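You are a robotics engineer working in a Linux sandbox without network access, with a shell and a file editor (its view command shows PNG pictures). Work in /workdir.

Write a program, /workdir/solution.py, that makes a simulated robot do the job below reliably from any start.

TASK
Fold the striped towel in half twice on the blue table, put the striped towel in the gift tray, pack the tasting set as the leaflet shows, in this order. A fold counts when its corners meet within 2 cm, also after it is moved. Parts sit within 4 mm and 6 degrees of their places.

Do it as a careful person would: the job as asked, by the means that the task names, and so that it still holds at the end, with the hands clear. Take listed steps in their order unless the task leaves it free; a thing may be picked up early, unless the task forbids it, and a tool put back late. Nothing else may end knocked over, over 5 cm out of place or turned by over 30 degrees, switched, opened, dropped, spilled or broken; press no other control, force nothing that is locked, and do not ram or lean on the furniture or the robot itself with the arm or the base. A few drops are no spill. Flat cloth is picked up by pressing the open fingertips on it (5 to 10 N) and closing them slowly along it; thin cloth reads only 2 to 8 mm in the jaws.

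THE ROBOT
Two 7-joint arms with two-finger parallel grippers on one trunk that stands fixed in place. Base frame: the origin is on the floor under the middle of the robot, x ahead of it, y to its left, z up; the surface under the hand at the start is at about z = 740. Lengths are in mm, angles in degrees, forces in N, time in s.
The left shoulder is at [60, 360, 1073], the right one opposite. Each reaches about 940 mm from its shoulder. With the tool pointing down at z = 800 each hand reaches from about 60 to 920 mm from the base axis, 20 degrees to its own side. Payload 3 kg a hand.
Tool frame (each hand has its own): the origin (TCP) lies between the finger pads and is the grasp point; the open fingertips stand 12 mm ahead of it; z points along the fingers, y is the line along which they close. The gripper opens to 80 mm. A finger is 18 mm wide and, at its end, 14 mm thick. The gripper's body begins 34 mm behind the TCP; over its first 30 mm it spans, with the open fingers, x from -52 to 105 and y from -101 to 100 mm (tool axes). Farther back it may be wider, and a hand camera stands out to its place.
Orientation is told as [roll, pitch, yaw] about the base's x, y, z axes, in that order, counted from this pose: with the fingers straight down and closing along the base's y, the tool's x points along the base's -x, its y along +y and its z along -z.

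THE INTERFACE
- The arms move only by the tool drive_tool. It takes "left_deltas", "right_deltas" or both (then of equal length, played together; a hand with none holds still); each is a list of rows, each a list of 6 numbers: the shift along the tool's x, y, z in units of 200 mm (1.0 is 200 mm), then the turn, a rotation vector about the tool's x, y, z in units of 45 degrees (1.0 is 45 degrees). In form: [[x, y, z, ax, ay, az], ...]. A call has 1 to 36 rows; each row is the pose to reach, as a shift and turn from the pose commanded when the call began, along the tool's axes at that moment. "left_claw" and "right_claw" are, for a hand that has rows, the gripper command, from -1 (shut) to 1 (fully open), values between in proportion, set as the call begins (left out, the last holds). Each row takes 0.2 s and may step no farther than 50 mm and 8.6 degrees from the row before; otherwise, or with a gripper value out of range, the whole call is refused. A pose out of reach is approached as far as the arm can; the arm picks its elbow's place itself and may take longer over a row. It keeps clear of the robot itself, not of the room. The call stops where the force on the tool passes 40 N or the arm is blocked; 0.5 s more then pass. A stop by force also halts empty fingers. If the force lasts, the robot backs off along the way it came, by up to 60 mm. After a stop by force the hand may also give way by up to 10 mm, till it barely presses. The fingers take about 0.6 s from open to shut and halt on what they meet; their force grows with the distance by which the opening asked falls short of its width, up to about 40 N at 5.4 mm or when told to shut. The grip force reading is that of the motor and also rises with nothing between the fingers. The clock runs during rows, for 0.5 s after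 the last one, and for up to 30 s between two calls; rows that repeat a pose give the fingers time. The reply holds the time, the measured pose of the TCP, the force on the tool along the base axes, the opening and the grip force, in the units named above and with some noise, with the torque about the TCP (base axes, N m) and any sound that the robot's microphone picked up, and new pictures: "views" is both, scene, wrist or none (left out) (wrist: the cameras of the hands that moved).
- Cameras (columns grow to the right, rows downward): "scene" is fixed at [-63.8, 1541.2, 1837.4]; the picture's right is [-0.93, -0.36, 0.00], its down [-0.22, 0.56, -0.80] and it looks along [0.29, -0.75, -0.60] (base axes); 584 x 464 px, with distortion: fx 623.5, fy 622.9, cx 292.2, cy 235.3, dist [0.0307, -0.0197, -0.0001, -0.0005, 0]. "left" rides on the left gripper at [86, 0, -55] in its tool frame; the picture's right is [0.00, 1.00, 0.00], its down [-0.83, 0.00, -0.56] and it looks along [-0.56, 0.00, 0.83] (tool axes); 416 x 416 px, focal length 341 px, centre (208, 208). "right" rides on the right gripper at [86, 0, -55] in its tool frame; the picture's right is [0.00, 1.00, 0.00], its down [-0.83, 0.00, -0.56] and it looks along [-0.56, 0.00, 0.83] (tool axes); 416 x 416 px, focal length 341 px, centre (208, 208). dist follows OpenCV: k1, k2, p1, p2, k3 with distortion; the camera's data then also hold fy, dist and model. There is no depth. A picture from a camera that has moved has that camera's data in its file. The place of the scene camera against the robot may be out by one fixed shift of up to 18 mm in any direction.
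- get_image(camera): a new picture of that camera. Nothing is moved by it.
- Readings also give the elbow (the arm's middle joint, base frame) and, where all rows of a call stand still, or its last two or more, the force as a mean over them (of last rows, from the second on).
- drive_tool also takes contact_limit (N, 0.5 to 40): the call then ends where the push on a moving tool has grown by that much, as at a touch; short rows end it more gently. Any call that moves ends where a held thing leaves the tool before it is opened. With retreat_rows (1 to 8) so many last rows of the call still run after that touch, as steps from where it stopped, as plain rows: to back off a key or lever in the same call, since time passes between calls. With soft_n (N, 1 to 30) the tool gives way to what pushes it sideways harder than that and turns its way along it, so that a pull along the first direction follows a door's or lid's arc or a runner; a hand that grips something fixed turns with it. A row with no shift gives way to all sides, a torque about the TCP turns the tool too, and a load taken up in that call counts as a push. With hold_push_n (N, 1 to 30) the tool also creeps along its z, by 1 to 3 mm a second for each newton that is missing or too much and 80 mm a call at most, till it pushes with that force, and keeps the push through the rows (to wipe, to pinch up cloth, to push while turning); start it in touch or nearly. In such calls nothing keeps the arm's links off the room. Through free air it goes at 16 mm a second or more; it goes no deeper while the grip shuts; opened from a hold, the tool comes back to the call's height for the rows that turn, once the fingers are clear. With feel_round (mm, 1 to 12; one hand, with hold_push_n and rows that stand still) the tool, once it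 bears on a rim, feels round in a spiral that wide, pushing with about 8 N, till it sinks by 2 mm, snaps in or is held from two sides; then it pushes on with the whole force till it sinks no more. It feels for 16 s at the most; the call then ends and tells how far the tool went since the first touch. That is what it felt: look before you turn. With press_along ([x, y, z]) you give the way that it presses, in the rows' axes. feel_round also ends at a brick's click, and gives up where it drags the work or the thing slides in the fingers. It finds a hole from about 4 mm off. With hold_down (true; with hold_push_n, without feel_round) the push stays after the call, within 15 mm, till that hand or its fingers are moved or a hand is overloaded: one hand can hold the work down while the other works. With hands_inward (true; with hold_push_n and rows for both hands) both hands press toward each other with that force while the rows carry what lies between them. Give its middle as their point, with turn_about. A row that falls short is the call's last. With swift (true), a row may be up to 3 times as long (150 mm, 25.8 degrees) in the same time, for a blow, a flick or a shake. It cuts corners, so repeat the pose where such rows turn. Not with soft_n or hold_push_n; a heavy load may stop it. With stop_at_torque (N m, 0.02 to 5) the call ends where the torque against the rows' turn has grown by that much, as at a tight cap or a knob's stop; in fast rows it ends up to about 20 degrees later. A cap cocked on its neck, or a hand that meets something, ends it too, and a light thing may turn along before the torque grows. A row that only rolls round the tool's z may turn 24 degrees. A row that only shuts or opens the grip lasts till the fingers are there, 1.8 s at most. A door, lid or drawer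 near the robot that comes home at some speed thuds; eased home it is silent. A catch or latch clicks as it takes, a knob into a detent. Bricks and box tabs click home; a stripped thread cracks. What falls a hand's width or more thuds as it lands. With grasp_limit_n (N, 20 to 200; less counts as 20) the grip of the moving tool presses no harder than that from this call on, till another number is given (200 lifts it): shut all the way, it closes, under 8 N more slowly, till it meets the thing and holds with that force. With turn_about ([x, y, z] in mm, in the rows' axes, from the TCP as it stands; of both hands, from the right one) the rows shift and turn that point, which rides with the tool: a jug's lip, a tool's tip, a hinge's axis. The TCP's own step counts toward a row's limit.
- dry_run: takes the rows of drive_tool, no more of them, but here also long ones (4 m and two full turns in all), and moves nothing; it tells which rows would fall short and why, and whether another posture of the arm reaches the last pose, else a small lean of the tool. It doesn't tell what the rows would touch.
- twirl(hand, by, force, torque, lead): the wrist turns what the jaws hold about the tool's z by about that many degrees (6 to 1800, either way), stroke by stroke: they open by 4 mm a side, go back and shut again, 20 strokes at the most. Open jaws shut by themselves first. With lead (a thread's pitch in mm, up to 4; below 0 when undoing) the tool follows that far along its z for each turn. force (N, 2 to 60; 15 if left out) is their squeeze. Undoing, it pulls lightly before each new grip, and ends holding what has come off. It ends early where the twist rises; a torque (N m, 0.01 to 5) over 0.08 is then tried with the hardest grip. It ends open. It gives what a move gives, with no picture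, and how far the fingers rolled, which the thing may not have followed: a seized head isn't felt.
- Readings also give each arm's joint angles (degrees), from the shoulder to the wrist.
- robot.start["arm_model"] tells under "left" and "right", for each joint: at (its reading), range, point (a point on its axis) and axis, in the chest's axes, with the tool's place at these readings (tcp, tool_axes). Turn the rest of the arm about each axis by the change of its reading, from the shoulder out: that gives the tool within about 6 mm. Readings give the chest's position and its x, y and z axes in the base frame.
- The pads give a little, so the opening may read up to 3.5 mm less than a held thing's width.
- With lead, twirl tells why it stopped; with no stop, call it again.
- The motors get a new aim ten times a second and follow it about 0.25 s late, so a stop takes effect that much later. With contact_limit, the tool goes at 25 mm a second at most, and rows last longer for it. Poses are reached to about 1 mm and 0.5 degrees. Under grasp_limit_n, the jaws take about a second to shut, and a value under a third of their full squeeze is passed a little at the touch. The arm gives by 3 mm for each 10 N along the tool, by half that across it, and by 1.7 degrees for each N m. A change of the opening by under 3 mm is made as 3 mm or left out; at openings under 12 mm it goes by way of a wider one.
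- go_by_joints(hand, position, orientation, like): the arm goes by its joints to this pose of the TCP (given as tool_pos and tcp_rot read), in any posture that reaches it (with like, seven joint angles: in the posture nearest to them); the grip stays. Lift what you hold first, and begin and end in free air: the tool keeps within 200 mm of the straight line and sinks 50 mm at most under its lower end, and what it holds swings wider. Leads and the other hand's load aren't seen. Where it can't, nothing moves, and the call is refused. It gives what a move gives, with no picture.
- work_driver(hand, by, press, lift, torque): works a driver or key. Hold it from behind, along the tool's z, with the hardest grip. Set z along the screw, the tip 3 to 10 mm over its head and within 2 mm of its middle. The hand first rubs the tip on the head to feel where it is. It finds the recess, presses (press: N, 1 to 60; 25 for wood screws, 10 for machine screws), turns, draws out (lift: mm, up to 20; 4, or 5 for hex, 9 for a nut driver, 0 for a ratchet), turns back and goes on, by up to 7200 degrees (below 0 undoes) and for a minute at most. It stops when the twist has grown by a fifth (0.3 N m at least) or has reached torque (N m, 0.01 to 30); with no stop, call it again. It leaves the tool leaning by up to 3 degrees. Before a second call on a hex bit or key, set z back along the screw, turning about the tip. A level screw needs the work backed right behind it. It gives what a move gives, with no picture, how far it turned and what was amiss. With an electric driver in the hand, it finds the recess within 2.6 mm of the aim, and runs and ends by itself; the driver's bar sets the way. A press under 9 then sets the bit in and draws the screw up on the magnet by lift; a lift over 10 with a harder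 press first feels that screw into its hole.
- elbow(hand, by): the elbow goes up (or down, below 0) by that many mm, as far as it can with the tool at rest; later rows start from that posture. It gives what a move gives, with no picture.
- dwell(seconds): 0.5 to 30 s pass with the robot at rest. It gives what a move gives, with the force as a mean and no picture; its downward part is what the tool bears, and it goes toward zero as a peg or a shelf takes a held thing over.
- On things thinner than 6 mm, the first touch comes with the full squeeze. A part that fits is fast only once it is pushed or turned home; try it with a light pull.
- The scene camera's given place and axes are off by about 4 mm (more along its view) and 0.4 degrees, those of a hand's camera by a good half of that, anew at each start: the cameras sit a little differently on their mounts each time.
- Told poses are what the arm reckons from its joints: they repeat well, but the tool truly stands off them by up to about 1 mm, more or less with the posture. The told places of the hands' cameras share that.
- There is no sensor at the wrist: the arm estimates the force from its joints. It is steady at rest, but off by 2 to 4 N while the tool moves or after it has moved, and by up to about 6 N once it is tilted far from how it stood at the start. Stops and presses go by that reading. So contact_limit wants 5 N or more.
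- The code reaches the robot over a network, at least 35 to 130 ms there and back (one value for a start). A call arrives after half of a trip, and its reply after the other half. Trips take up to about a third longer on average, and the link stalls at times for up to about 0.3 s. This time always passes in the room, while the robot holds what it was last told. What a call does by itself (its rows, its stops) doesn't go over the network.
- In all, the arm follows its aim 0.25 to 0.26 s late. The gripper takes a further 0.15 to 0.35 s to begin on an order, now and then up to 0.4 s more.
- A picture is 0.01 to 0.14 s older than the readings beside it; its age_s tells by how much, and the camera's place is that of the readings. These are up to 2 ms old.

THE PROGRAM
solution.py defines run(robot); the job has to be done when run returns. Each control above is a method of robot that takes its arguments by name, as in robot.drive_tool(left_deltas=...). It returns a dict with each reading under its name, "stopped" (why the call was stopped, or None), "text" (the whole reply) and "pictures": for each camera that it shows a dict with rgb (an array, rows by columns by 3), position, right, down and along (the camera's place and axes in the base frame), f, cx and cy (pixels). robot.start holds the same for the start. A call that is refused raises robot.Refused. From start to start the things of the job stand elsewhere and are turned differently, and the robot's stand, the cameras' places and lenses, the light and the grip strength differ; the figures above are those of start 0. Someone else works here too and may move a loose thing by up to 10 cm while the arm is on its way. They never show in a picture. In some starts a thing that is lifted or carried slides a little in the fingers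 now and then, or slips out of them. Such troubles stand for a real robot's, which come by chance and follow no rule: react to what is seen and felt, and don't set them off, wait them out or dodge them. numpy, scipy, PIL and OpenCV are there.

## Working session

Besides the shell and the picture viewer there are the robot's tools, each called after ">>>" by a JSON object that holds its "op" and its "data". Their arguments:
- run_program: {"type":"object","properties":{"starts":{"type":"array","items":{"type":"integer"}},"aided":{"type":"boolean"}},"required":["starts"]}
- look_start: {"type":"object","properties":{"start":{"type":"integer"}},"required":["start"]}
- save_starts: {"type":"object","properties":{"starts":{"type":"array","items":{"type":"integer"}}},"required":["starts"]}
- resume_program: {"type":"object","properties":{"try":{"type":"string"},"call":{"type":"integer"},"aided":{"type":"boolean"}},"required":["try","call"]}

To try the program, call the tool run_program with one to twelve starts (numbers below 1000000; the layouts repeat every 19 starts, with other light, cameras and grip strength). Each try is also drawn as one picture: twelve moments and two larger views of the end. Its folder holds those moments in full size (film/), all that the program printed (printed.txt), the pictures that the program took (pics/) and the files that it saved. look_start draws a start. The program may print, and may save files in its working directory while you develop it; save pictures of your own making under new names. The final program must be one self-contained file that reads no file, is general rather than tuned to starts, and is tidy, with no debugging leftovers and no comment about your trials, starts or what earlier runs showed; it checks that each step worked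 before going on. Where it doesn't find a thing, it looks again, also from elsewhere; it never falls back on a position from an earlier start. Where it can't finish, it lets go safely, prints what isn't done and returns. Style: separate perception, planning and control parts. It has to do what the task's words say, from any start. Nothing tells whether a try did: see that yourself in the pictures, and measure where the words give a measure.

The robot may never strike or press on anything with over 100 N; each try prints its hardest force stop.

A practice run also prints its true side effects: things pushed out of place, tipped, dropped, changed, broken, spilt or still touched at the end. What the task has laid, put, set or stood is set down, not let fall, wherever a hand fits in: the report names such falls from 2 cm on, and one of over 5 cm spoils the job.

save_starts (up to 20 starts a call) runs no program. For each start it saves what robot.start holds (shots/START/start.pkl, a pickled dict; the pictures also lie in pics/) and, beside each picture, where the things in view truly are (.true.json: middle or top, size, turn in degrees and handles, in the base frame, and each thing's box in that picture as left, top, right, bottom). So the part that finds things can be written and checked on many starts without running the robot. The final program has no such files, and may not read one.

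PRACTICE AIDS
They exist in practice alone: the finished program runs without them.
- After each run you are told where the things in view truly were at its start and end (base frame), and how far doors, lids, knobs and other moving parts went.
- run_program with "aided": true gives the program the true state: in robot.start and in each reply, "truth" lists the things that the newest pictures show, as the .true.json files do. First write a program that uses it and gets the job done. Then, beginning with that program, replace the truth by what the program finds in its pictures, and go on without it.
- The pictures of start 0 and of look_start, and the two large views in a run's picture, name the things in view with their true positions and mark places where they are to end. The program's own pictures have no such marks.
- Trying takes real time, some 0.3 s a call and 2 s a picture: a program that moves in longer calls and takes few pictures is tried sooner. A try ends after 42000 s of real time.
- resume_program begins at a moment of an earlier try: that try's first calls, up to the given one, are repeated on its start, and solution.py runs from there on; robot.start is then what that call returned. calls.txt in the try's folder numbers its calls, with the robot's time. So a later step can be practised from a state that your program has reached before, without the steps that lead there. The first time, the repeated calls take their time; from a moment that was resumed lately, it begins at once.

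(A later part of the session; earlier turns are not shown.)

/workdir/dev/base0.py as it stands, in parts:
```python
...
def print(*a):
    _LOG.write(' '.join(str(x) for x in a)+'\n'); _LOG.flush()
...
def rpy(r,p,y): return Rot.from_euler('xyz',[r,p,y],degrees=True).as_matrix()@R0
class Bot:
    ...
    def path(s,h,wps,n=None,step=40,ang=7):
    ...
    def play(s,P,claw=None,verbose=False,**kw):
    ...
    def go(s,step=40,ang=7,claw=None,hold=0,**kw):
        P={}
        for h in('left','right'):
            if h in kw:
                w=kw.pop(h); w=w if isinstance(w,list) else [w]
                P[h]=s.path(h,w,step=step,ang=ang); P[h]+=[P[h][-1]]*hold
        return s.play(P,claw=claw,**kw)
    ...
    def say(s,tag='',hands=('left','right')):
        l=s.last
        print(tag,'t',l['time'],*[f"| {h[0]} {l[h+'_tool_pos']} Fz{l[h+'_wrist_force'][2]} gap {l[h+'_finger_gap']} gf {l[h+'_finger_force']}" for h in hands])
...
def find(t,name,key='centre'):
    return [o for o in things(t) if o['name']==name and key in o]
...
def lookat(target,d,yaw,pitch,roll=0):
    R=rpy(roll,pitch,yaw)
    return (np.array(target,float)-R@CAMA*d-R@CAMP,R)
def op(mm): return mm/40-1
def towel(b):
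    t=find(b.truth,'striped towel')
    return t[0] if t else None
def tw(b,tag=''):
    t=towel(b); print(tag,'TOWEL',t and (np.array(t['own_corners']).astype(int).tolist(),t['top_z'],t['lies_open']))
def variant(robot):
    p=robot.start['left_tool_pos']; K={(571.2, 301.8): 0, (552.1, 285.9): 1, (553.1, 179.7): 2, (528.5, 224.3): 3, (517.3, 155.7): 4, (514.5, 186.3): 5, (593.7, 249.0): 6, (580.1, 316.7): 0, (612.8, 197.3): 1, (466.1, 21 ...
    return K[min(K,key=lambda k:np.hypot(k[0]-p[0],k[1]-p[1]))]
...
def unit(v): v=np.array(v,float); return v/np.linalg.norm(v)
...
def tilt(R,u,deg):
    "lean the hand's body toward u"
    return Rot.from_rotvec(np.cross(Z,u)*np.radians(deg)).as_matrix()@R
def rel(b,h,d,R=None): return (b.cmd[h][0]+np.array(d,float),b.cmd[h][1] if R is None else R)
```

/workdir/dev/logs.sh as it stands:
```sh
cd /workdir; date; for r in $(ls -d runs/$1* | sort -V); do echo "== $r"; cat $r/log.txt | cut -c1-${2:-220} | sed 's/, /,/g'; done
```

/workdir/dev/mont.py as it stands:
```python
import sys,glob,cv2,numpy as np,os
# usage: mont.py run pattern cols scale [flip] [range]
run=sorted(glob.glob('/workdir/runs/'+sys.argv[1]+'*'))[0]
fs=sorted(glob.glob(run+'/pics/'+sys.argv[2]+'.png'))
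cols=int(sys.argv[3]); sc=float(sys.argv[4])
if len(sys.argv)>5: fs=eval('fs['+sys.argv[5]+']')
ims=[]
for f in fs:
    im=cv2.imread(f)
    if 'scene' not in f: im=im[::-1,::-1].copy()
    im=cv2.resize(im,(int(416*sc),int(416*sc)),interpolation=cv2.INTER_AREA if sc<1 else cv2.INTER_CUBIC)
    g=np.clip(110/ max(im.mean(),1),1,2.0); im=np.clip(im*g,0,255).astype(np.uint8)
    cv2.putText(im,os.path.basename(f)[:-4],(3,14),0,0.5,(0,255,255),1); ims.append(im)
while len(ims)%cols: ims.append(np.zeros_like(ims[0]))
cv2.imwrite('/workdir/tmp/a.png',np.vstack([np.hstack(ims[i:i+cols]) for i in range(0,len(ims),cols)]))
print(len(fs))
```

```bash
cd /workdir; bash dev/logs.sh 013 300; python3 dev/mont.py 013_start57 '*[tf]' 4 0.8 -14:
```

```text
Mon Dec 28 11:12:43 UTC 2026
== runs/013_start57
time: 35.9
left_tool_pos: [247.5,54.6,798.6]
left_tcp_rot: [18.0,0.1,-89.9]
left_wrist_force: [-1.3,-0.4,0.2]
left_moment: [0.16,-0.28,0.2]
left_finger_gap: 80.0
left_finger_force: 0.1
left_joint angles: [-53.6,-20.9,124.1,166.1,0.5,-3.5,-17.3]
left_elbow: [22.0,194.0,1352.1]
right_tool_pos: [248.6,-87.7,799.8]
right_tcp_rot: [-18.0,0.0,89.9]
right_wrist_force: [2.3,-1.0,3.0]
right_moment: [-0.01,0.33,0.21]
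right_finger_gap: 79.8
right_finger_force: 0.1
right_joint angles: [38.2,7.7,10.4,160.5,-90.9,14.7,47.9]
right_elbow: [147.0,-272.2,1374.9]
left joints allow a turn about the tool's z of: [250.0,-190.0]
right joints allow a turn about the tool's z of: [70.0,-250.0]
chest position: [0.0,-0.2,1073.1]
chest axes: [[1.0,0.0,0.0001],[0.0,1.0,0.0],[-0.0001,0.0,1.0]]
12 -10 every row is in reach
12 -15 every row is in reach
12 -20 every row is in reach
12 -25 every row is in reach
12 -30 every row is in reach
18 -10 every row is in reach
18 -15 every row is in reach
18 -20 every row is in reach
18 -25 every row is in reach
18 -30 left hand would fall short: row 1 (row 1: the arm would meet the robot's body; short by 7.0 mm and 0.0 degrees; no clear posture reaches the last pose from here; it does with the tool turned by [0.0,15.0,0.0] degrees about the base axes) / right hand would fall short: row 1 (row 1: the arm 
25 -10 every row is in reach
25 -15 every row is in reach
25 -20 left hand would fall short: row 1 (row 1: the arm would meet the robot's body; short by 4.0 mm and 1.0 degrees; no clear posture reaches the last pose from here; it does with the tool turned by [0.0,15.0,0.0] degrees about the base axes)
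25 -25 left hand would fall short: row 1 (row 1: the arm would meet the robot's body; short by 8.0 mm and 1.0 degrees; no clear posture reaches the last pose from here; it does with the tool turned by [0.0,15.0,0.0] degrees about the base axes) / right hand would fall short: row 1 (row 1: the arm 
25 -30 left hand would fall short: row 1 (row 1: the arm would meet the robot's body; short by 12.0 mm and 2.0 degrees; no clear posture reaches the last pose from here; it does with the tool turned by [0.0,15.0,0.0] degrees about the base axes) / right hand would fall short: row 1 (row 1: the arm
35 -10 left hand would fall short: row 1 (row 1: the arm would meet the robot's body; short by 4.0 mm and 2.0 degrees; no clear posture reaches the last pose from here; it does with the tool turned by [0.0,15.0,0.0] degrees about the base axes) / right hand would fall short: row 1 (row 1: the arm 
35 -15 left hand would fall short: row 1 (row 1: the arm would meet the robot's body; short by 7.0 mm and 3.0 degrees; no clear posture reaches the last pose from here; it does with the tool turned by [0.0,15.0,0.0] degrees about the base axes) / right hand would fall short: row 1 (row 1: the arm 
35 -20 left hand would fall short: row 1 (row 1: the arm would meet the robot's body; short by 11.0 mm and 4.0 degrees; no clear posture reaches the last pose from here; it does with the tool turned by [0.0,15.0,0.0] degrees about the base axes) / right hand would fall short: row 1 (row 1: the arm
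35 -25 left hand would fall short: row 1 (row 1: the arm would meet the robot's body; short by 14.0 mm and 5.0 degrees; no clear posture reaches the last pose from here; it does with the tool turned by [0.0,15.0,0.0] degrees about the base axes) / right hand would fall short: row 1 (row 1: the arm
35 -30 left hand would fall short: row 1 (row 1: the arm would meet the robot's body; short by 17.0 mm and 5.0 degrees; no clear posture reaches the last pose from here; it does with the tool turned by [0.0,30.0,0.0] degrees about the base axes) / right hand would fall short: row 1 (row 1: the arm
45 -10 left hand would fall short: row 1 (row 1: the arm would meet the robot's body; short by 8.0 mm and 7.0 degrees; no clear posture reaches the last pose from here; it does with the tool turned by [0.0,15.0,0.0] degrees about the base axes) / right hand would fall short: row 1 (row 1: the arm 
45 -15 left hand would fall short: row 1 (row 1: the arm would meet the robot's body; short by 11.0 mm and 8.0 degrees; no clear posture reaches the last pose from here; it does with the tool turned by [0.0,15.0,0.0] degrees about the base axes) / right hand would fall short: row 1 (row 1: the arm
45 -20 left hand would fall short: row 1 (row 1: the arm would meet the robot's body; short by 15.0 mm and 10.0 degrees; no clear posture reaches the last pose from here; it does with the tool turned by [0.0,30.0,0.0] degrees about the base axes) / right hand would fall short: row 1 (row 1: the ar
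45 -25 left hand would fall short: row 1 (row 1: the arm would meet the robot's body; short by 18.0 mm and 10.0 degrees; no clear posture reaches the last pose from here; it does with the tool turned by [0.0,30.0,0.0] degrees about the base axes) / right hand would fall short: row 1 (row 1: the ar
45 -30 left hand would fall short: row 1 (row 1: the arm would meet the robot's body; short by 21.0 mm and 11.0 degrees; no clear posture reaches the last pose from here; it does with the tool turned by [0.0,30.0,0.0] degrees about the base axes) / right hand would fall short: row 1 (row 1: the ar
down t 39.2 | l [254.3,54.9,745.7] Fz0.3 gap 80.0 gf 0.1 | r [255.4,-87.8,747.2] Fz3.1 gap 79.8 gf 0.0
 TOWEL ([[221,88,736],[221,79,732],[516,83,741],[518,87,743]],755.0,0.53)
lift t 41.4 | l [272.7,55.1,785.1] Fz-1.9 gap 80.0 gf 0.2 | r [273.9,-87.9,786.7] Fz1.2 gap 79.8 gf 0.0
 TOWEL ([[238,87,770],[236,76,768],[516,83,741],[518,87,743]],787.0,0.5)
close t 43.0 | l [263.7,54.6,784.8] Fz-1.1 gap 49.9 gf 0.1 | r [265.2,-88.4,786.8] Fz1.6 gap 49.9 gf 0.0
close t 44.8 | l [255.7,54.6,784.1] Fz-1.9 gap 24.1 gf 0.0 | r [257.1,-88.1,785.5] Fz2.7 gap 23.8 gf 0.1
close t 46.4 | l [247.5,54.6,782.1] Fz-0.9 gap 2.6 gf 32.8 | r [248.7,-88.0,783.3] Fz3.1 gap 2.6 gf 33.7
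 TOWEL ([[248,77,783],[248,66,781],[516,83,741],[518,87,743]],786.0,0.48)
hang t 50.4 | l [350.4,54.7,1060.0] Fz0.1 gap 2.6 gf 33.3 | r [353.2,-87.8,1061.0] Fz-0.2 gap 2.6 gf 32.8
 TOWEL ([[351,76,1058],[350,66,1060],[339,62,762],[399,63,762]],1064.0,0.09)
14
```

View /workdir/tmp/a.png

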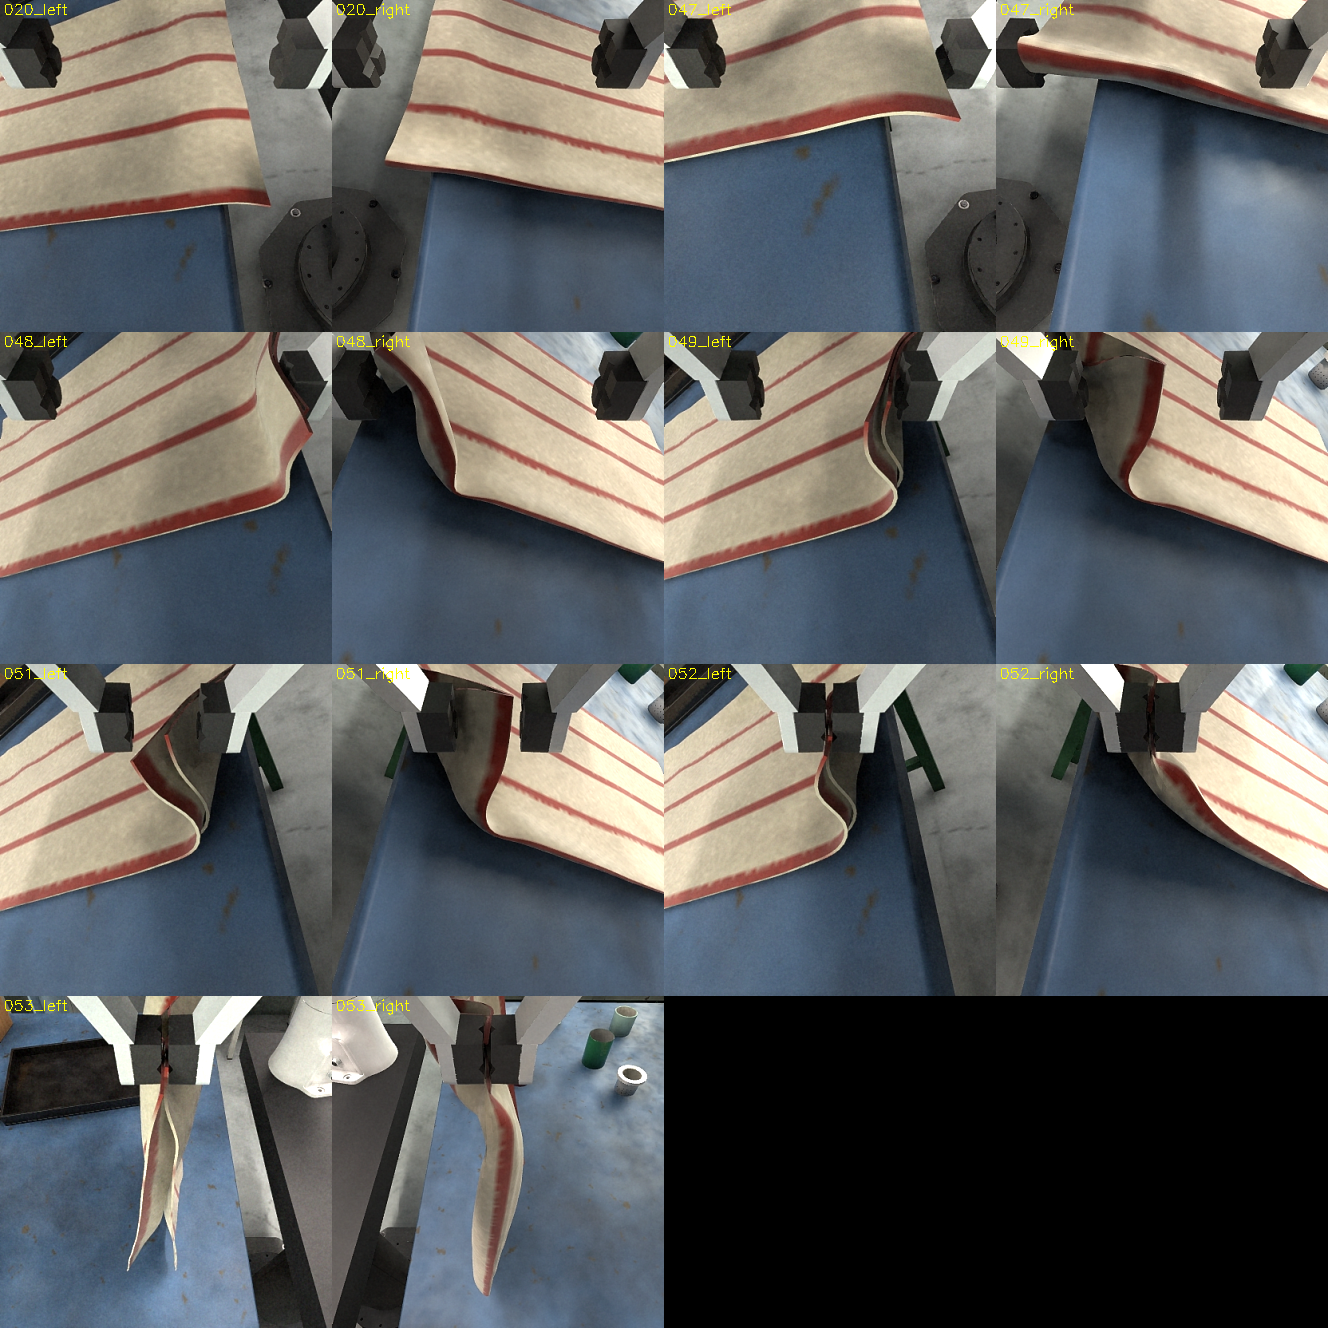

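```bash
cd /workdir; cat > dev/c2.py <<'E'
def corners(b): return np.array(towel(b)['own_corners'])
def spread(b,tag):
    c=corners(b); print(tag,'SPREAD',round(max(np.linalg.norm(p-q) for p in c for q in c),1),c.astype(int).tolist(),towel(b)['top_z'])
def V(p): return {'views':'wrist'} if p else {}
def pinch1(b,h,g,R,W,F=6,pics=False):
    for k in range(3):
        b.go(**{h:(np.r_[g[:2],757],R)},claw={h:op(W)},step=15)
        b.play({h:[b.cmd[h]]*5},hold_push_n=F)
        b.play({h:[b.cmd[h]]},claw={h:-1},grasp_limit_n=30,hold_push_n=F,**V(pics)); b.say('pinch',[h])
        if b.last['stopped']:
            b.play({h:[b.cmd[h]]*2},claw={h:-1},grasp_limit_n=30); b.say('again',[h])
        if .8<b.last[h+'_finger_gap']<12: return
        b.go(**{h:rel(b,h,Z*15)})
def midfold(b,W,xe,yc,sg,bias=3,pics=False):
    near,far=('left','right') if sg>0 else ('right','left')
    NL,NR,FR,FL=corners(b); u=unit((FL+FR-NL-NR)*[1,1,0]); a=np.degrees(np.arctan2(u[1],u[0])); n=np.cross(Z,u)
    g={near:(NL+NR)/2+u*20-n*sg*bias,far:(FL+FR)/2-u*20-n*sg*bias}; R=rpy(0,0,a); D=np.linalg.norm(g['left']-g['right'])
    b.go(**{near:(np.r_[g[near][0]+30,150*sg,950],R),far:(np.r_[g[far][0]+20,-200*sg,950],R)})
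    b.go(**{h:[(np.r_[g[h][:2],900],R),(np.r_[g[h][:2],775],R)] for h in H},claw={h:op(W) for h in H})
    for h in H: pinch1(b,h,g[h],R,W)
    R1=rpy(0,0,0); xs={near:xe+20,far:xe+20+D}; ys=yc+sg*98
    P=lambda h,s,z:([xs[h],ys-sg*s,740+z],R1)
    b.go(**{h:[rel(b,h,Z*60),rel(b,h,Z*215),P(h,255,222)] for h in H},step=25,hold=3,**V(pics)); tw(b,'hang')
    b.go(**{h:[P(h,165,184),P(h,60,85),P(h,20,45),P(h,0,28)] for h in H},step=20,**V(pics)); tw(b,'laid')
    b.go(**{h:b.cmd[h] for h in H},claw={h:op(40) for h in H})
    b.go(**{h:[rel(b,h,Z*130)] for h in H},step=25,**V(pics)); tw(b,'up')
    return near,far
YAW={'left':-90,'right':90}
def lean(h,th): return tilt(rpy(0,0,YAW[h]),-X,th)
def tippose(h,tip,th,W):
    t=np.radians(th); zt=np.array([np.sin(t),0,-np.cos(t)]); yt=np.array([np.cos(t),0,np.sin(t)])
    return (np.array(tip,float)+W/2*yt-12*zt,lean(h,th))
def pagelift(b,e,ys,th=18,hh=22,push=3,inw=12,rise=38,th1=24,pics=False):
    hs=list(e); T=lambda h,x,z,t=th,W=80:tippose(h,[e[h]+x,ys[h],740+z],t,W)
    k=hh*np.tan(np.radians(th))
    b.go(**{h:[T(h,-8,100),T(h,-8,25)] for h in hs},claw={h:1 for h in hs},**V(pics))
    b.go(**{h:[T(h,-7+k,-hh),T(h,push+k,-hh),T(h,push+k+inw,rise-hh,th1)] for h in hs},step=8,ang=4,**V(pics)); tw(b,'lift')
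    for W1,dz in((50,6),(24,11),(0,14)):
        b.play({h:[b.cmd[h]]+b.path(h,[T(h,push+k+inw+dz*.5,rise-hh+dz,th1,W1)],n=[2]) for h in hs},claw={h:op(W1) for h in hs},**V(pics and W1==0))
    b.say('closed',hs); tw(b)
def sfold(b,E,ys,out=262,k=4,pics=False):
    P=lambda h,x,z,t=0,dy=0:([E+x,ys[h]+dy,740+z],lean(h,t))
    b.go(**{h:[P(h,40,120),P(h,60,250),P(h,30,325),P(h,-42,325),P(h,-42,320)] for h in H},step=25,hold=4,**V(pics)); tw(b,'hang')
    b.go(**{h:[P(h,-42,245),P(h,20,245),P(h,100,230,-5),P(h,180,170,-10),P(h,235,95,-15),P(h,out,45,-15)] for h in H},step=20,**V(pics)); tw(b,'out')
    b.go(**{h:[P(h,215,85,-10),P(h,165,112,-5),P(h,115,118,5),P(h,65,90,12)] for h in H},step=20,**V(pics)); tw(b,'look')
    c=corners(b); xe=c[2:,0].mean()-E; dy=c[2:,1].mean()-c[:2,1].mean()
    b.go(**{h:[P(h,xe+45,50,18,dy),P(h,xe+20,28,22,dy),P(h,xe+k,18,22,dy)] for h in H},step=12,**V(pics)); tw(b,'land')
    b.go(**{h:b.cmd[h] for h in H},claw={h:op(24) for h in H})
    b.go(**{h:[rel(b,h,[-14,0,8]),rel(b,h,[-20,0,50]),rel(b,h,[0,0,120],lean(h,0))] for h in H},step=15,**V(pics)); spread(b,'folded')
E
cat > dev/e10.py <<'E'
def run(robot):
    b=Bot(robot); v=variant(robot); print('variant',v); E=250; yc=-5; sg=-1; pics=True
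    tray=find(b.truth,'gift tray','top')[0]
    near,far=midfold(b,30,E-[22,22,22,25,19,22,22][v],yc,sg,pics=False)
    c=corners(b); xe=c[:2,0].min(); yf=c[:2,1].min(); ys={'left':yf-22,'right':yf-197+24}
    b.go(right=([330,-160,900],rpy(0,0,60)),left=([480,180,900],rpy(0,0,-60)),claw={h:1 for h in H})
    pagelift(b,{h:xe for h in H},ys,hh=[22,22,24,22,20,22,22][v],pics=v<2)
    sfold(b,E,ys,out=[262,262,262,258,266,262,262][v],k=[4,4,8,8,6,6,6][v],pics=v<2)
    c=corners(b); off=[98,70,98,55,98,80,40][v]
    b.go(left=([420,250,950],rpy(0,0,-60)))
    yg=c[:,1].mean()-off; xe=c[:,0].min()
    pagelift(b,{'right':xe},{'right':yg},inw=14,pics=True)
    b.go(right=[([E+30,yg,860],lean('right',10)),([E+70,yg,945],lean('right',0))],step=20,hold=2,views='wrist'); tw(b,'hang')
    b.go(left=lookat([E+70,yg,860],330,-110,35),views='wrist')
    b.go(left=([420,300,1000],rpy(0,0,-60)))
    a=np.radians(tray['yaw']); ax=np.array([np.cos(a),np.sin(a),0]); C=np.array(tray['top'])
    d=ax*[1,-1][v in(2,5)]*(-1 if ax[1]>0 else 1); yaw=np.degrees(np.arctan2(ax[1],ax[0])); yaw=(yaw-90+90)%180-90
    yaw=yaw+180 if yaw<-10 else yaw
    R=rpy(0,0,yaw); side=R[:,0]; C=C-side*(off-98)
    P=lambda s,z,t=0:(C+d*s+Z*z,tilt(R,d,t))
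    b.go(right=[P(-95,200),P(-95,178)],step=25,hold=3,views='wrist'); tw(b,'over')
    b.go(right=[P(-35,140,5),P(25,90,12),P(58,45,15),P(70,24,15)],step=15,views='wrist'); tw(b,'in')
    b.go(right=b.cmd['right'],claw={'right':op(22)})
    b.go(right=[rel(b,'right',d*6+Z*25),rel(b,'right',Z*150,R)],step=15); spread(b,'tray')
    b.go(right=lookat(C,300,yaw,20),claw={'right':1},views='wrist'); print('tray centre',tray['top'],towel(b)['centre'])
E
cat dev/base0.py dev/c2.py dev/e10.py > solution.py; python3 -m py_compile solution.py
```

```text
(no output)
```

>>> {"op": "run_program", "data": {"starts": [0,19,38,57,76,95,114], "aided": true}}

```text
start 0: the program ran to its end; ended at 83 s after 32 calls; force stops 0; side effects: set towel is still touched; picture: runs/014_start0/film.png
truly, at the start (base frame, mm): striped towel middle [460.0, 10.0, 741.0], its own corners [[311.0, 206.0, 741.0], [313.0, -188.0, 742.0], [610.0, -187.0, 741.0], [608.0, 208.0, 741.0]], 98% lying open; blue table top [590.0, 10.0, 740.0], turned -90.0 degrees; gift tray top [540.0, -321.0, 745.0], turned 102.0 degrees; gift tray middle [506.0, -328.0, 752.0], turned 102.0 degrees; tea caddy middle [565.0, 345.0, 772.0], turned -120.0 degrees; tea caddy middle [402.0, 289.0, 772.0], turned -98.0 degrees; tasting cup middle [651.0, 464.0, 765.0], turned -124.0 degrees; cup infuser middle [612.0, 256.0, 760.0], turned 102.0 degrees; cup lid middle [485.0, 499.0, 752.0], turned 132.0 degrees; caddy lid middle [407.0, 363.0, 749.0], turned -93.0 degrees; caddy lid middle [309.0, 261.0, 749.0], turned -114.0 degrees; samples carton middle [825.0, -430.0, 805.0], turned -93.0 degrees; leaflet middle [809.0, 57.0, 873.0], turned -92.0 degrees
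truly, at the end (base frame, mm): striped towel middle [336.0, 4.0, 783.0], its own corners [[313.0, 90.0, 766.0], [328.0, 96.0, 751.0], [254.0, -3.0, 903.0], [209.0, 89.0, 727.0]], 25% lying open; blue table top [590.0, 10.0, 740.0], turned -90.0 degrees; gift tray middle [506.0, -328.0, 752.0], turned 102.0 degrees; tea caddy middle [565.0, 345.0, 772.0], turned -120.0 degrees; tea caddy middle [402.0, 289.0, 772.0], turned -98.0 degrees; tasting cup middle [651.0, 464.0, 765.0], turned -124.0 degrees; cup infuser middle [612.0, 256.0, 760.0], turned 102.0 degrees; cup lid middle [485.0, 499.0, 752.0], turned 132.0 degrees; caddy lid middle [407.0, 363.0, 749.0], turned -93.0 degrees; caddy lid middle [309.0, 261.0, 749.0], turned -114.0 degrees

start 19: the program ran to its end; ended at 82 s after 32 calls; force stops 1, the hardest at 40 N; side effects: set towel is still touched; picture: runs/014_start19/film.png
truly, at the start (base frame, mm): striped towel middle [460.0, 10.0, 741.0], its own corners [[311.0, 206.0, 741.0], [313.0, -188.0, 742.0], [610.0, -187.0, 741.0], [608.0, 208.0, 741.0]], 98% lying open; blue table top [590.0, 10.0, 740.0], turned -90.0 degrees; gift tray top [540.0, -321.0, 745.0], turned 102.0 degrees; gift tray middle [506.0, -328.0, 752.0], turned 102.0 degrees; tea caddy middle [565.0, 345.0, 772.0], turned -120.0 degrees; tea caddy middle [402.0, 289.0, 772.0], turned -98.0 degrees; tasting cup middle [651.0, 464.0, 765.0], turned -124.0 degrees; cup infuser middle [612.0, 256.0, 760.0], turned 102.0 degrees; cup lid middle [485.0, 499.0, 752.0], turned 132.0 degrees; caddy lid middle [407.0, 363.0, 749.0], turned -93.0 degrees; caddy lid middle [309.0, 261.0, 749.0], turned -114.0 degrees; samples carton middle [825.0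, -430.0, 805.0], turned -93.0 degrees; leaflet middle [809.0, 57.0, 873.0], turned -92.0 degrees
truly, at the end (base frame, mm): striped towel middle [326.0, 17.0, 784.0], its own corners [[296.0, 102.0, 762.0], [309.0, 106.0, 746.0], [306.0, 88.0, 936.0], [212.0, 101.0, 705.0]], 25% lying open; blue table top [590.0, 10.0, 740.0], turned -90.0 degrees; gift tray top [540.0, -321.0, 745.0], turned 102.0 degrees; gift tray middle [506.0, -328.0, 752.0], turned 102.0 degrees; tea caddy middle [565.0, 345.0, 772.0], turned -120.0 degrees; tea caddy middle [402.0, 289.0, 772.0], turned -98.0 degrees; tasting cup middle [651.0, 464.0, 765.0], turned -124.0 degrees; cup infuser middle [612.0, 256.0, 760.0], turned 102.0 degrees; cup lid middle [485.0, 499.0, 752.0], turned 132.0 degrees; caddy lid middle [309.0, 261.0, 749.0], turned -114.0 degrees

start 38: the program ran to its end; ended at 72 s after 27 calls; force stops 0; side effects: set towel is still touched; picture: runs/014_start38/film.png
truly, at the start (base frame, mm): striped towel middle [460.0, 10.0, 741.0], its own corners [[311.0, 206.0, 741.0], [313.0, -188.0, 742.0], [610.0, -187.0, 741.0], [608.0, 208.0, 741.0]], 98% lying open; blue table top [590.0, 10.0, 740.0], turned -90.0 degrees; gift tray top [540.0, -321.0, 745.0], turned 102.0 degrees; gift tray middle [506.0, -328.0, 752.0], turned 102.0 degrees; tea caddy middle [565.0, 345.0, 772.0], turned -120.0 degrees; tea caddy middle [402.0, 289.0, 772.0], turned -98.0 degrees; tasting cup middle [651.0, 464.0, 765.0], turned -124.0 degrees; cup infuser middle [612.0, 256.0, 760.0], turned 102.0 degrees; cup lid middle [485.0, 499.0, 752.0], turned 132.0 degrees; caddy lid middle [407.0, 363.0, 749.0], turned -93.0 degrees; caddy lid middle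 [309.0, 261.0, 749.0], turned -114.0 degrees; leaflet middle [809.0, 57.0, 873.0], turned -92.0 degrees; samples carton middle [825.0, -430.0, 805.0], turned -93.0 degrees
truly, at the end (base frame, mm): striped towel middle [286.0, -4.0, 741.0], its own corners [[232.0, 92.0, 748.0], [230.0, 89.0, 745.0], [219.0, 88.0, 705.0], [223.0, 89.0, 705.0]], 25% lying open; blue table top [590.0, 10.0, 740.0], turned -90.0 degrees; gift tray top [540.0, -321.0, 745.0], turned 102.0 degrees; gift tray middle [506.0, -328.0, 752.0], turned 102.0 degrees; tea caddy middle [565.0, 345.0, 772.0], turned -120.0 degrees; tea caddy middle [402.0, 289.0, 772.0], turned -98.0 degrees; tasting cup middle [651.0, 464.0, 765.0], turned -124.0 degrees; cup infuser middle [612.0, 256.0, 760.0], turned 102.0 degrees; cup lid middle [485.0, 499.0, 752.0], turned 132.0 degrees; caddy lid middle [407.0, 363.0, 749.0], turned -93.0 degrees; caddy lid middle [309.0, 261.0, 749.0], turned -114.0 degrees; leaflet middle [809.0, 57.0, 873.0], turned -92.0 degrees

start 57: the program ran to its end; ended at 67 s after 23 calls; force stops 0; side effects: set towel is still touched; picture: runs/014_start57/film.png
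truly, at the start (base frame, mm): striped towel middle [460.0, 10.0, 741.0], its own corners [[311.0, 206.0, 741.0], [313.0, -188.0, 742.0], [610.0, -187.0, 741.0], [608.0, 208.0, 741.0]], 98% lying open; blue table top [590.0, 10.0, 740.0], turned -90.0 degrees; gift tray top [540.0, -321.0, 745.0], turned 102.0 degrees; gift tray middle [506.0, -329.0, 752.0], turned 102.0 degrees; tea caddy middle [565.0, 345.0, 772.0], turned -120.0 degrees; tea caddy middle [402.0, 288.0, 772.0], turned -98.0 degrees; tasting cup middle [651.0, 464.0, 765.0], turned -124.0 degrees; cup infuser middle [612.0, 256.0, 760.0], turned 102.0 degrees; cup lid middle [485.0, 499.0, 752.0], turned 132.0 degrees; caddy lid middle [407.0, 363.0, 749.0], turned -93.0 degrees; caddy lid middle [310.0, 261.0, 749.0], turned -114.0 degrees; leaflet middle [809.0, 56.0, 873.0], turned -92.0 degrees; samples carton middle [825.0, -430.0, 805.0], turned -93.0 degrees
truly, at the end (base frame, mm): striped towel middle [293.0, -5.0, 741.0], its own corners [[235.0, 88.0, 751.0], [233.0, 85.0, 748.0], [217.0, 85.0, 711.0], [222.0, 86.0, 709.0]], 26% lying open; blue table top [590.0, 10.0, 740.0], turned -90.0 degrees; gift tray top [540.0, -321.0, 745.0], turned 102.0 degrees; gift tray middle [506.0, -329.0, 752.0], turned 102.0 degrees; tea caddy middle [565.0, 345.0, 772.0], turned -120.0 degrees; tasting cup middle [651.0, 464.0, 765.0], turned -124.0 degrees; cup infuser middle [612.0, 256.0, 760.0], turned 102.0 degrees; cup lid middle [485.0, 499.0, 752.0], turned 132.0 degrees

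start 76: the program ran to its end; ended at 85 s after 32 calls; force stops 0; side effects: set towel is still touched; picture: runs/014_start76/film.png
truly, at the start (base frame, mm): striped towel middle [460.0, 10.0, 741.0], its own corners [[311.0, 206.0, 741.0], [313.0, -188.0, 742.0], [610.0, -187.0, 741.0], [608.0, 208.0, 741.0]], 98% lying open; blue table top [590.0, 10.0, 740.0], turned -90.0 degrees; gift tray top [540.0, -321.0, 745.0], turned 102.0 degrees; gift tray middle [506.0, -329.0, 752.0], turned 102.0 degrees; tea caddy middle [565.0, 345.0, 772.0], turned -120.0 degrees; tea caddy middle [402.0, 288.0, 772.0], turned -98.0 degrees; tasting cup middle [651.0, 464.0, 765.0], turned -124.0 degrees; cup infuser middle [612.0, 256.0, 760.0], turned 102.0 degrees; cup lid middle [485.0, 499.0, 752.0], turned 132.0 degrees; caddy lid middle [407.0, 363.0, 749.0], turned -93.0 degrees; caddy lid middle [310.0, 261.0, 749.0], turned -114.0 degrees; leaflet middle [809.0, 56.0, 873.0], turned -92.0 degrees; samples carton middle [825.0, -430.0, 805.0], turned -93.0 degrees
truly, at the end (base frame, mm): striped towel middle [367.0, -21.0, 808.0], its own corners [[258.0, 8.0, 901.0], [295.0, -39.0, 866.0], [472.0, 79.0, 742.0], [470.0, 81.0, 742.0]], 30% lying open; blue table top [590.0, 10.0, 740.0], turned -90.0 degrees; gift tray middle [506.0, -329.0, 752.0], turned 102.0 degrees; tea caddy middle [565.0, 345.0, 772.0], turned -120.0 degrees; tea caddy middle [402.0, 288.0, 772.0], turned -98.0 degrees; tasting cup middle [651.0, 464.0, 765.0], turned -124.0 degrees; cup infuser middle [612.0, 256.0, 760.0], turned 102.0 degrees; cup lid middle [485.0, 499.0, 752.0], turned 132.0 degrees; caddy lid middle [407.0, 363.0, 749.0], turned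 -93.0 degrees; caddy lid middle [310.0, 261.0, 749.0], turned -114.0 degrees

start 95: the program ran to its end; ended at 84 s after 32 calls; force stops 0; side effects: set towel is still touched; picture: runs/014_start95/film.png
truly, at the start (base frame, mm): striped towel middle [460.0, 10.0, 741.0], its own corners [[311.0, 206.0, 741.0], [313.0, -188.0, 742.0], [610.0, -187.0, 741.0], [608.0, 208.0, 741.0]], 98% lying open; blue table top [590.0, 10.0, 740.0], turned -90.0 degrees; gift tray top [540.0, -321.0, 745.0], turned 102.0 degrees; gift tray middle [506.0, -328.0, 752.0], turned 102.0 degrees; tea caddy middle [565.0, 345.0, 772.0], turned -120.0 degrees; tea caddy middle [402.0, 289.0, 772.0], turned -98.0 degrees; tasting cup middle [651.0, 464.0, 765.0], turned -124.0 degrees; cup infuser middle [612.0, 256.0, 760.0], turned 102.0 degrees; cup lid middle [485.0, 499.0, 752.0], turned 132.0 degrees; caddy lid middle [407.0, 363.0, 749.0], turned -93.0 degrees; caddy lid middle [309.0, 261.0, 749.0], turned -114.0 degrees; leaflet middle [809.0, 57.0, 873.0], turned -92.0 degrees; samples carton middle [825.0, -430.0, 805.0], turned -93.0 degrees
truly, at the end (base frame, mm): striped towel middle [319.0, 29.0, 865.0], its own corners [[393.0, 82.0, 741.0], [264.0, 21.0, 806.0], [322.0, 48.0, 746.0], [298.0, 57.0, 835.0]], 12% lying open; blue table top [590.0, 10.0, 740.0], turned -90.0 degrees; gift tray middle [506.0, -328.0, 752.0], turned 102.0 degrees; tea caddy middle [565.0, 345.0, 772.0], turned -120.0 degrees; tea caddy middle [402.0, 289.0, 772.0], turned -98.0 degrees; tasting cup middle [651.0, 464.0, 765.0], turned -124.0 degrees; cup infuser middle [612.0, 256.0, 760.0], turned 102.0 degrees; cup lid middle [485.0, 499.0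, 752.0], turned 132.0 degrees; caddy lid middle [407.0, 363.0, 749.0], turned -93.0 degrees; caddy lid middle [309.0, 261.0, 749.0], turned -114.0 degrees

start 114: the program ran to its end; ended at 68 s after 23 calls; force stops 0; side effects: set towel is still touched; picture: runs/014_start114/film.png
truly, at the start (base frame, mm): striped towel middle [460.0, 10.0, 741.0], its own corners [[311.0, 206.0, 741.0], [313.0, -188.0, 742.0], [610.0, -187.0, 741.0], [608.0, 208.0, 741.0]], 98% lying open; blue table top [590.0, 10.0, 740.0], turned -90.0 degrees; gift tray top [540.0, -321.0, 745.0], turned 102.0 degrees; gift tray middle [506.0, -328.0, 752.0], turned 102.0 degrees; tea caddy middle [565.0, 345.0, 772.0], turned -120.0 degrees; tea caddy middle [402.0, 289.0, 772.0], turned -98.0 degrees; tasting cup middle [651.0, 464.0, 765.0], turned -124.0 degrees; cup infuser middle [612.0, 256.0, 760.0], turned 102.0 degrees; cup lid middle [485.0, 499.0, 752.0], turned 132.0 degrees; caddy lid middle [407.0, 363.0, 749.0], turned -93.0 degrees; caddy lid middle [309.0, 261.0, 749.0], turned -114.0 degrees; leaflet middle [809.0, 57.0, 873.0], turned -92.0 degrees; samples carton middle [825.0, -430.0, 805.0], turned -93.0 degrees
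truly, at the end (base frame, mm): striped towel middle [305.0, 37.0, 744.0], its own corners [[345.0, 72.0, 746.0], [222.0, 128.0, 667.0], [433.0, 41.0, 742.0], [223.0, 146.0, 727.0]], 30% lying open; blue table top [590.0, 10.0, 740.0], turned -90.0 degrees; gift tray middle [506.0, -328.0, 752.0], turned 102.0 degrees; tea caddy middle [565.0, 345.0, 772.0], turned -120.0 degrees; tea caddy middle [402.0, 289.0, 772.0], turned -98.0 degrees; tasting cup middle [651.0, 464.0, 765.0], turned -124.0 degrees; cup infuser middle [612.0, 256.0, 760.0], turned 102.0 degrees; cup lid middle [485.0, 499.0, 752.0], turned 132.0 degrees; caddy lid middle [407.0, 363.0, 749.0], turned -93.0 degrees; caddy lid middle [309.0, 261.0, 749.0], turned -114.0 degrees
```

```bash
cd /workdir; bash dev/logs.sh 014 200
```

```text
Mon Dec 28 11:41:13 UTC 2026
== runs/014_start0
variant 0
pinch t 9.0 | l [589.0,12.4,753.6] Fz7.3 gap 1.7 gf 39.9
pinch t 13.6 | r [332.3,12.1,753.6] Fz8.1 gap 2.3 gf 40.0
hang TOWEL ([[232,169,762],[235,150,761],[533,165,763],[530,172,763]],959.0,0.09)
laid TOWEL ([[231,79,742],[232,75,740],[531,78,742],[529,80,742]],765.0,0.49)
up TOWEL ([[231,79,742],[232,75,740],[531,79,742],[529,81,742]],758.0,0.51)
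lift TOWEL ([[252,75,768],[251,72,762],[538,79,742],[536,81,743]],768.0,0.5)
closed t 42.0 | l [255.3,53.5,780.7] Fz1.6 gap 2.3 gf 39.7 | r [254.7,-98.4,779.2] Fz0.0 gap 1.7 gf 39.6
 TOWEL ([[256,69,780],[258,68,775],[538,79,742],[536,81,743]],780.0,0.49)
hang TOWEL ([[209,69,1058],[209,68,1053],[169,84,758],[178,86,761]],1058.0,0.09)
out TOWEL ([[512,69,782],[510,68,778],[235,86,742],[238,88,741]],782.0,0.49)
look TOWEL ([[316,69,828],[316,68,823],[235,86,742],[238,88,741]],828.0,0.31)
land TOWEL ([[242,86,758],[243,85,755],[215,86,716],[224,88,712]],760.0,0.27)
folded SPREAD 45.6 [[236,92,752],[234,89,746],[215,86,712],[221,89,710]] 760.0
lift TOWEL ([[245,92,751],[243,88,746],[210,72,733],[225,78,716]],770.0,0.27)
closed t 78.5 | r [240.7,-9.0,778.8] Fz0.2 gap 1.7 gf 40.4
 TOWEL ([[245,93,748],[243,90,745],[209,80,761],[223,86,715]],775.0,0.28)
hang TOWEL ([[313,90,766],[327,96,751],[253,-2,904],[209,89,727]],938.0,0.25)
SHORT left [ 305.  -50. 1096.] [ 371.3  118.3 1012.7] ['left_joint angles: [36.1,-17.0,6.5,144.7,-11.8,62.3,-32.5]','left hand out of reach,approached as far as the arm can: row 5 (row 5: the 
== runs/014_start19
variant 1
pinch t 8.9 | l [589.5,12.3,753.3] Fz6.8 gap 1.8 gf 36.3
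pinch t 13.2 | r [332.5,12.3,754.2] Fz7.4 gap 2.3 gf 36.8
hang TOWEL ([[231,170,761],[233,152,760],[531,162,763],[529,169,763]],959.0,0.1)
laid TOWEL ([[232,80,742],[232,74,740],[531,77,742],[530,79,742]],766.0,0.49)
up TOWEL ([[232,80,742],[232,74,740],[531,77,742],[529,80,742]],761.0,0.51)
STOPPED stopped in row 14 (right hand): the force on the tool passed its limit at 40 N (the readings are from after the stop); the commanded pose is now the measured one
lift TOWEL ([[242,78,758],[243,71,755],[536,77,742],[535,80,742]],762.0,0.51)
closed t 41.9 | l [257.1,52.9,780.2] Fz2.4 gap 2.2 gf 36.8 | r [256.8,-99.1,780.7] Fz0.4 gap 2.0 gf 37.6
 TOWEL ([[259,70,779],[261,66,774],[539,77,742],[538,80,742]],779.0,0.49)
hang TOWEL ([[210,70,1058],[209,66,1054],[169,82,759],[179,82,760]],1058.0,0.09)
out TOWEL ([[513,70,782],[511,66,779],[234,86,742],[236,88,741]],782.0,0.49)
look TOWEL ([[317,70,827],[317,66,823],[234,86,742],[236,88,741]],827.0,0.29)
land TOWEL ([[243,87,758],[244,84,754],[220,88,715],[225,89,712]],758.0,0.24)
folded SPREAD 43.0 [[239,95,750],[235,89,746],[218,89,713],[222,90,711]] 754.0
lift TOWEL ([[254,99,753],[249,92,750],[219,80,735],[221,95,725]],768.0,0.28)
closed t 77.8 | r [245.3,21.4,781.2] Fz-0.1 gap 2.0 gf 37.1
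 TOWEL ([[256,98,759],[252,93,757],[219,79,759],[221,95,725]],776.0,0.28)
hang TOWEL ([[296,102,762],[309,106,746],[306,88,935],[212,101,706]],939.0,0.25)
SHORT left [ 305.  -20. 1096.] [ 375.6  143.  1007. ] ['left_joint angles: [29.5,-19.7,9.6,148.3,-10.0,59.4,-35.5]','left hand out of reach,approached as far as the arm can: row 4 (row 4: the 
== runs/014_start38
variant 2
pinch t 8.6 | l [590.5,12.5,754.1] Fz7.3 gap 1.9 gf 31.7
pinch t 16.6 | r [332.2,12.8,754.4] Fz5.7 gap 2.7 gf 6.1
hang TOWEL ([[230,168,762],[233,153,761],[531,165,760],[528,172,761]],959.0,0.1)
laid TOWEL ([[231,79,743],[233,75,740],[532,78,742],[529,80,742]],764.0,0.49)
up TOWEL ([[231,79,743],[233,75,740],[532,80,742],[528,81,742]],761.0,0.51)
lift TOWEL ([[250,77,759],[252,74,754],[541,80,742],[538,82,743]],761.0,0.51)
closed t 42.9 | l [255.3,52.8,776.8] Fz0.3 gap 2.4 gf 32.1 | r [255.7,-98.7,775.9] Fz1.9 gap 1.2 gf 31.1
 TOWEL ([[256,70,774],[258,69,770],[542,80,742],[538,82,742]],774.0,0.5)
hang TOWEL ([[208,71,1055],[208,70,1051],[208,82,753],[217,86,756]],1055.0,0.06)
out TOWEL ([[509,71,779],[508,70,775],[230,85,741],[233,87,741]],779.0,0.49)
look TOWEL ([[315,70,825],[315,69,821],[230,85,741],[233,87,741]],825.0,0.3)
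land TOWEL ([[240,85,756],[241,85,753],[212,83,717],[218,85,714]],756.0,0.27)
folded SPREAD 45.5 [[232,92,748],[230,89,745],[221,88,704],[224,90,704]] 756.0
SHORT right [277.  -8. 783.] [255.6  -8.1 741.9] ['left_joint angles: [26.2,-18.2,-10.1,158.7,-4.5,39.5,-39.9]','right_joint angles: [69.2,25.8,-12.2,144.3,-87.5,10.4,55.4]',"right hand 
== runs/014_start57
variant 3
pinch t 12.5 | l [589.6,13.5,753.9] Fz6.1 gap 2.6 gf 4.8
pinch t 20.6 | r [331.7,12.4,754.0] Fz6.9 gap 2.9 gf 5.1
hang TOWEL ([[227,168,762],[229,153,762],[527,167,762],[524,173,762]],960.0,0.1)
laid TOWEL ([[229,79,742],[229,75,740],[529,78,742],[526,80,742]],766.0,0.49)
up TOWEL ([[229,79,742],[229,75,740],[529,78,742],[526,80,742]],762.0,0.51)
lift TOWEL ([[248,77,765],[248,74,760],[538,78,742],[535,80,743]],765.0,0.5)
closed t 47.7 | l [252.3,52.7,779.3] Fz-0.6 gap 2.3 gf 33.0 | r [253.4,-98.4,779.4] Fz1.8 gap 1.7 gf 33.4
 TOWEL ([[254,70,777],[255,69,773],[538,78,742],[535,80,743]],777.0,0.49)
hang TOWEL ([[207,71,1055],[207,69,1052],[170,83,756],[180,83,758]],1055.0,0.08)
out TOWEL ([[507,70,780],[505,69,777],[232,86,742],[234,87,741]],780.0,0.49)
look TOWEL ([[315,71,825],[315,69,821],[232,86,742],[234,87,741]],825.0,0.3)
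land TOWEL ([[242,85,757],[242,83,754],[212,84,718],[222,86,712]],757.0,0.27)
SHORT left [241.  70. 758.] [240.1  66.8 763.4] ['left_joint angles: [11.6,22.4,41.9,155.6,-105.0,32.9,62.6]','right_joint angles: [68.8,17.9,-13.8,154.5,-106.3,14.5,71.5]']
== runs/014_start76
variant 4
pinch t 8.6 | l [589.9,12.5,754.0] Fz4.1 gap 1.7 gf 38.2
pinch t 13.1 | r [332.1,12.7,754.1] Fz8.1 gap 2.3 gf 40.0
hang TOWEL ([[233,166,762],[236,152,761],[534,166,762],[532,172,762]],960.0,0.09)
laid TOWEL ([[232,75,743],[233,71,741],[532,78,742],[530,80,742]],766.0,0.48)
up TOWEL ([[232,75,743],[233,71,741],[532,79,742],[529,81,742]],761.0,0.5)
lift TOWEL ([[250,74,766],[251,71,761],[540,77,742],[538,79,742]],766.0,0.49)
closed t 41.8 | l [255.3,48.9,781.8] Fz-2.7 gap 0.0 gf 30.5 | r [255.5,-103.1,781.2] Fz0.6 gap 0.0 gf 18.4
 TOWEL ([[242,76,743],[243,73,741],[540,77,742],[538,79,742]],761.0,0.5)
hang TOWEL ([[242,76,743],[243,73,741],[540,77,742],[538,79,742]],761.0,0.5)
out TOWEL ([[242,76,743],[243,73,741],[540,77,742],[538,79,742]],761.0,0.5)
look TOWEL ([[242,76,743],[243,73,741],[540,77,742],[538,79,742]],761.0,0.5)
land TOWEL ([[242,76,743],[243,73,741],[535,77,741],[534,79,742]],761.0,0.5)
folded SPREAD 292.6 [[218,74,723],[221,71,721],[510,78,742],[508,80,742]] 761.0
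lift TOWEL ([[218,72,755],[220,69,752],[516,78,742],[514,80,742]],773.0,0.5)
closed t 80.0 | r [243.8,-23.0,779.2] Fz0.1 gap 2.3 gf 39.7
 TOWEL ([[221,70,764],[224,68,760],[516,78,742],[514,80,742]],779.0,0.49)
hang TOWEL ([[257,9,901],[300,-39,866],[473,79,742],[471,81,742]],943.0,0.3)
SHORT left [ 305.  -63. 1096.] [ 370.8  113.5 1011.4] ['left_joint angles: [-6.8,-24.7,48.7,144.5,6.0,61.5,-46.6]','left hand out of reach,approached as far as the arm can: row 5 (row 5: the a
== runs/014_start95
variant 5
pinch t 8.6 | l [589.4,13.1,753.6] Fz4.3 gap 1.8 gf 38.9
pinch t 13.0 | r [332.5,12.1,754.2] Fz6.8 gap 2.2 gf 38.6
hang TOWEL ([[231,169,761],[233,153,761],[532,162,763],[529,168,763]],959.0,0.1)
laid TOWEL ([[230,77,742],[230,73,740],[530,77,742],[527,79,742]],766.0,0.48)
up TOWEL ([[230,77,742],[230,73,740],[529,77,742],[527,79,742]],762.0,0.5)
lift TOWEL ([[250,75,762],[251,72,757],[541,77,742],[538,79,742]],762.0,0.49)
closed t 41.8 | l [254.2,51.6,780.5] Fz-0.7 gap 1.7 gf 38.9 | r [253.9,-99.7,779.4] Fz0.8 gap 0.0 gf 30.3
 TOWEL ([[256,70,776],[244,74,741],[541,77,742],[538,79,742]],776.0,0.5)
hang TOWEL ([[209,69,1054],[191,172,717],[449,38,742],[165,139,767]],1054.0,0.3)
out TOWEL ([[510,69,778],[219,133,691],[456,36,742],[241,151,741]],778.0,0.34)
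look TOWEL ([[316,69,824],[221,133,691],[456,36,742],[241,151,741]],824.0,0.29)
land TOWEL ([[358,61,756],[223,123,675],[444,39,742],[228,145,733]],770.0,0.3)
folded SPREAD 232.5 [[338,72,746],[228,127,656],[427,43,742],[227,140,711]] 770.0
lift TOWEL ([[329,80,746],[228,88,647],[424,58,742],[232,114,699]],781.0,0.27)
closed t 78.9 | r [253.2,15.4,779.1] Fz2.4 gap 4.3 gf 37.9
 TOWEL ([[326,80,746],[224,81,648],[420,55,742],[232,113,699]],789.0,0.26)
hang TOWEL ([[394,82,741],[265,23,805],[324,49,746],[297,59,835]],955.0,0.12)
SHORT left [ 305.  -26. 1096.] [ 373.9  138.2 1008. ] ['left_joint angles: [14.4,-21.1,25.1,147.9,-3.8,59.2,-40.0]','left hand out of reach,approached as far as the arm can: row 4 (row 4: the 
== runs/014_start114
variant 6
pinch t 12.4 | l [590.1,12.6,753.7] Fz6.7 gap 2.5 gf 4.5
pinch t 20.6 | r [331.8,12.5,753.5] Fz5.8 gap 2.7 gf 11.4
hang TOWEL ([[229,166,763],[232,151,763],[530,167,762],[527,173,762]],961.0,0.1)
laid TOWEL ([[230,77,742],[231,73,740],[530,79,742],[527,81,742]],767.0,0.48)
up TOWEL ([[229,77,742],[231,73,740],[529,81,742],[526,83,742]],760.0,0.5)
lift TOWEL ([[248,74,763],[248,72,757],[537,81,742],[535,83,742]],763.0,0.49)
closed t 47.9 | l [252.6,50.7,778.7] Fz0.8 gap 1.8 gf 30.0 | r [253.2,-101.0,780.2] Fz0.1 gap 0.0 gf 23.6
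 TOWEL ([[254,68,775],[241,73,741],[537,81,742],[535,83,743]],775.0,0.5)
hang TOWEL ([[208,68,1054],[191,172,716],[448,38,742],[165,142,767]],1054.0,0.3)
out TOWEL ([[509,69,778],[219,130,691],[453,39,742],[241,153,741]],778.0,0.34)
look TOWEL ([[315,68,823],[220,130,690],[453,39,742],[241,153,741]],823.0,0.29)
land TOWEL ([[355,64,756],[218,130,675],[440,41,742],[228,149,733]],770.0,0.3)
SHORT left [353.  48. 758.] [352.5  45.8 763.7] ['left_joint angles: [9.8,27.0,32.5,143.4,-102.1,28.1,46.0]','right_joint angles: [54.3,23.0,-17.3,144.2,-116.6,7.9,65.1]']
```

```bash
cd /workdir; grep -h SHORT runs/014_start{38,57,114}/log.txt; python3 dev/mont.py 014_start0 '*[tf]' 5 0.66 2:
```

```text
SHORT right [277.  -8. 783.] [255.6  -8.1 741.9] ['left_joint angles: [26.2, -18.2, -10.1, 158.7, -4.5, 39.5, -39.9]', 'right_joint angles: [69.2, 25.8, -12.2, 144.3, -87.5, 10.4, 55.4]', "right hand out of reach, approached as far as the arm can: row 7 (row 7: the arm would meet the robot's body; short by 5.0 mm and 0.0 degrees)"]
SHORT left [241.  70. 758.] [240.1  66.8 763.4] ['left_joint angles: [11.6, 22.4, 41.9, 155.6, -105.0, 32.9, 62.6]', 'right_joint angles: [68.8, 17.9, -13.8, 154.5, -106.3, 14.5, 71.5]']
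SHORT left [353.  48. 758.] [352.5  45.8 763.7] ['left_joint angles: [9.8, 27.0, 32.5, 143.4, -102.1, 28.1, 46.0]', 'right_joint angles: [54.3, 23.0, -17.3, 144.2, -116.6, 7.9, 65.1]']
21
```

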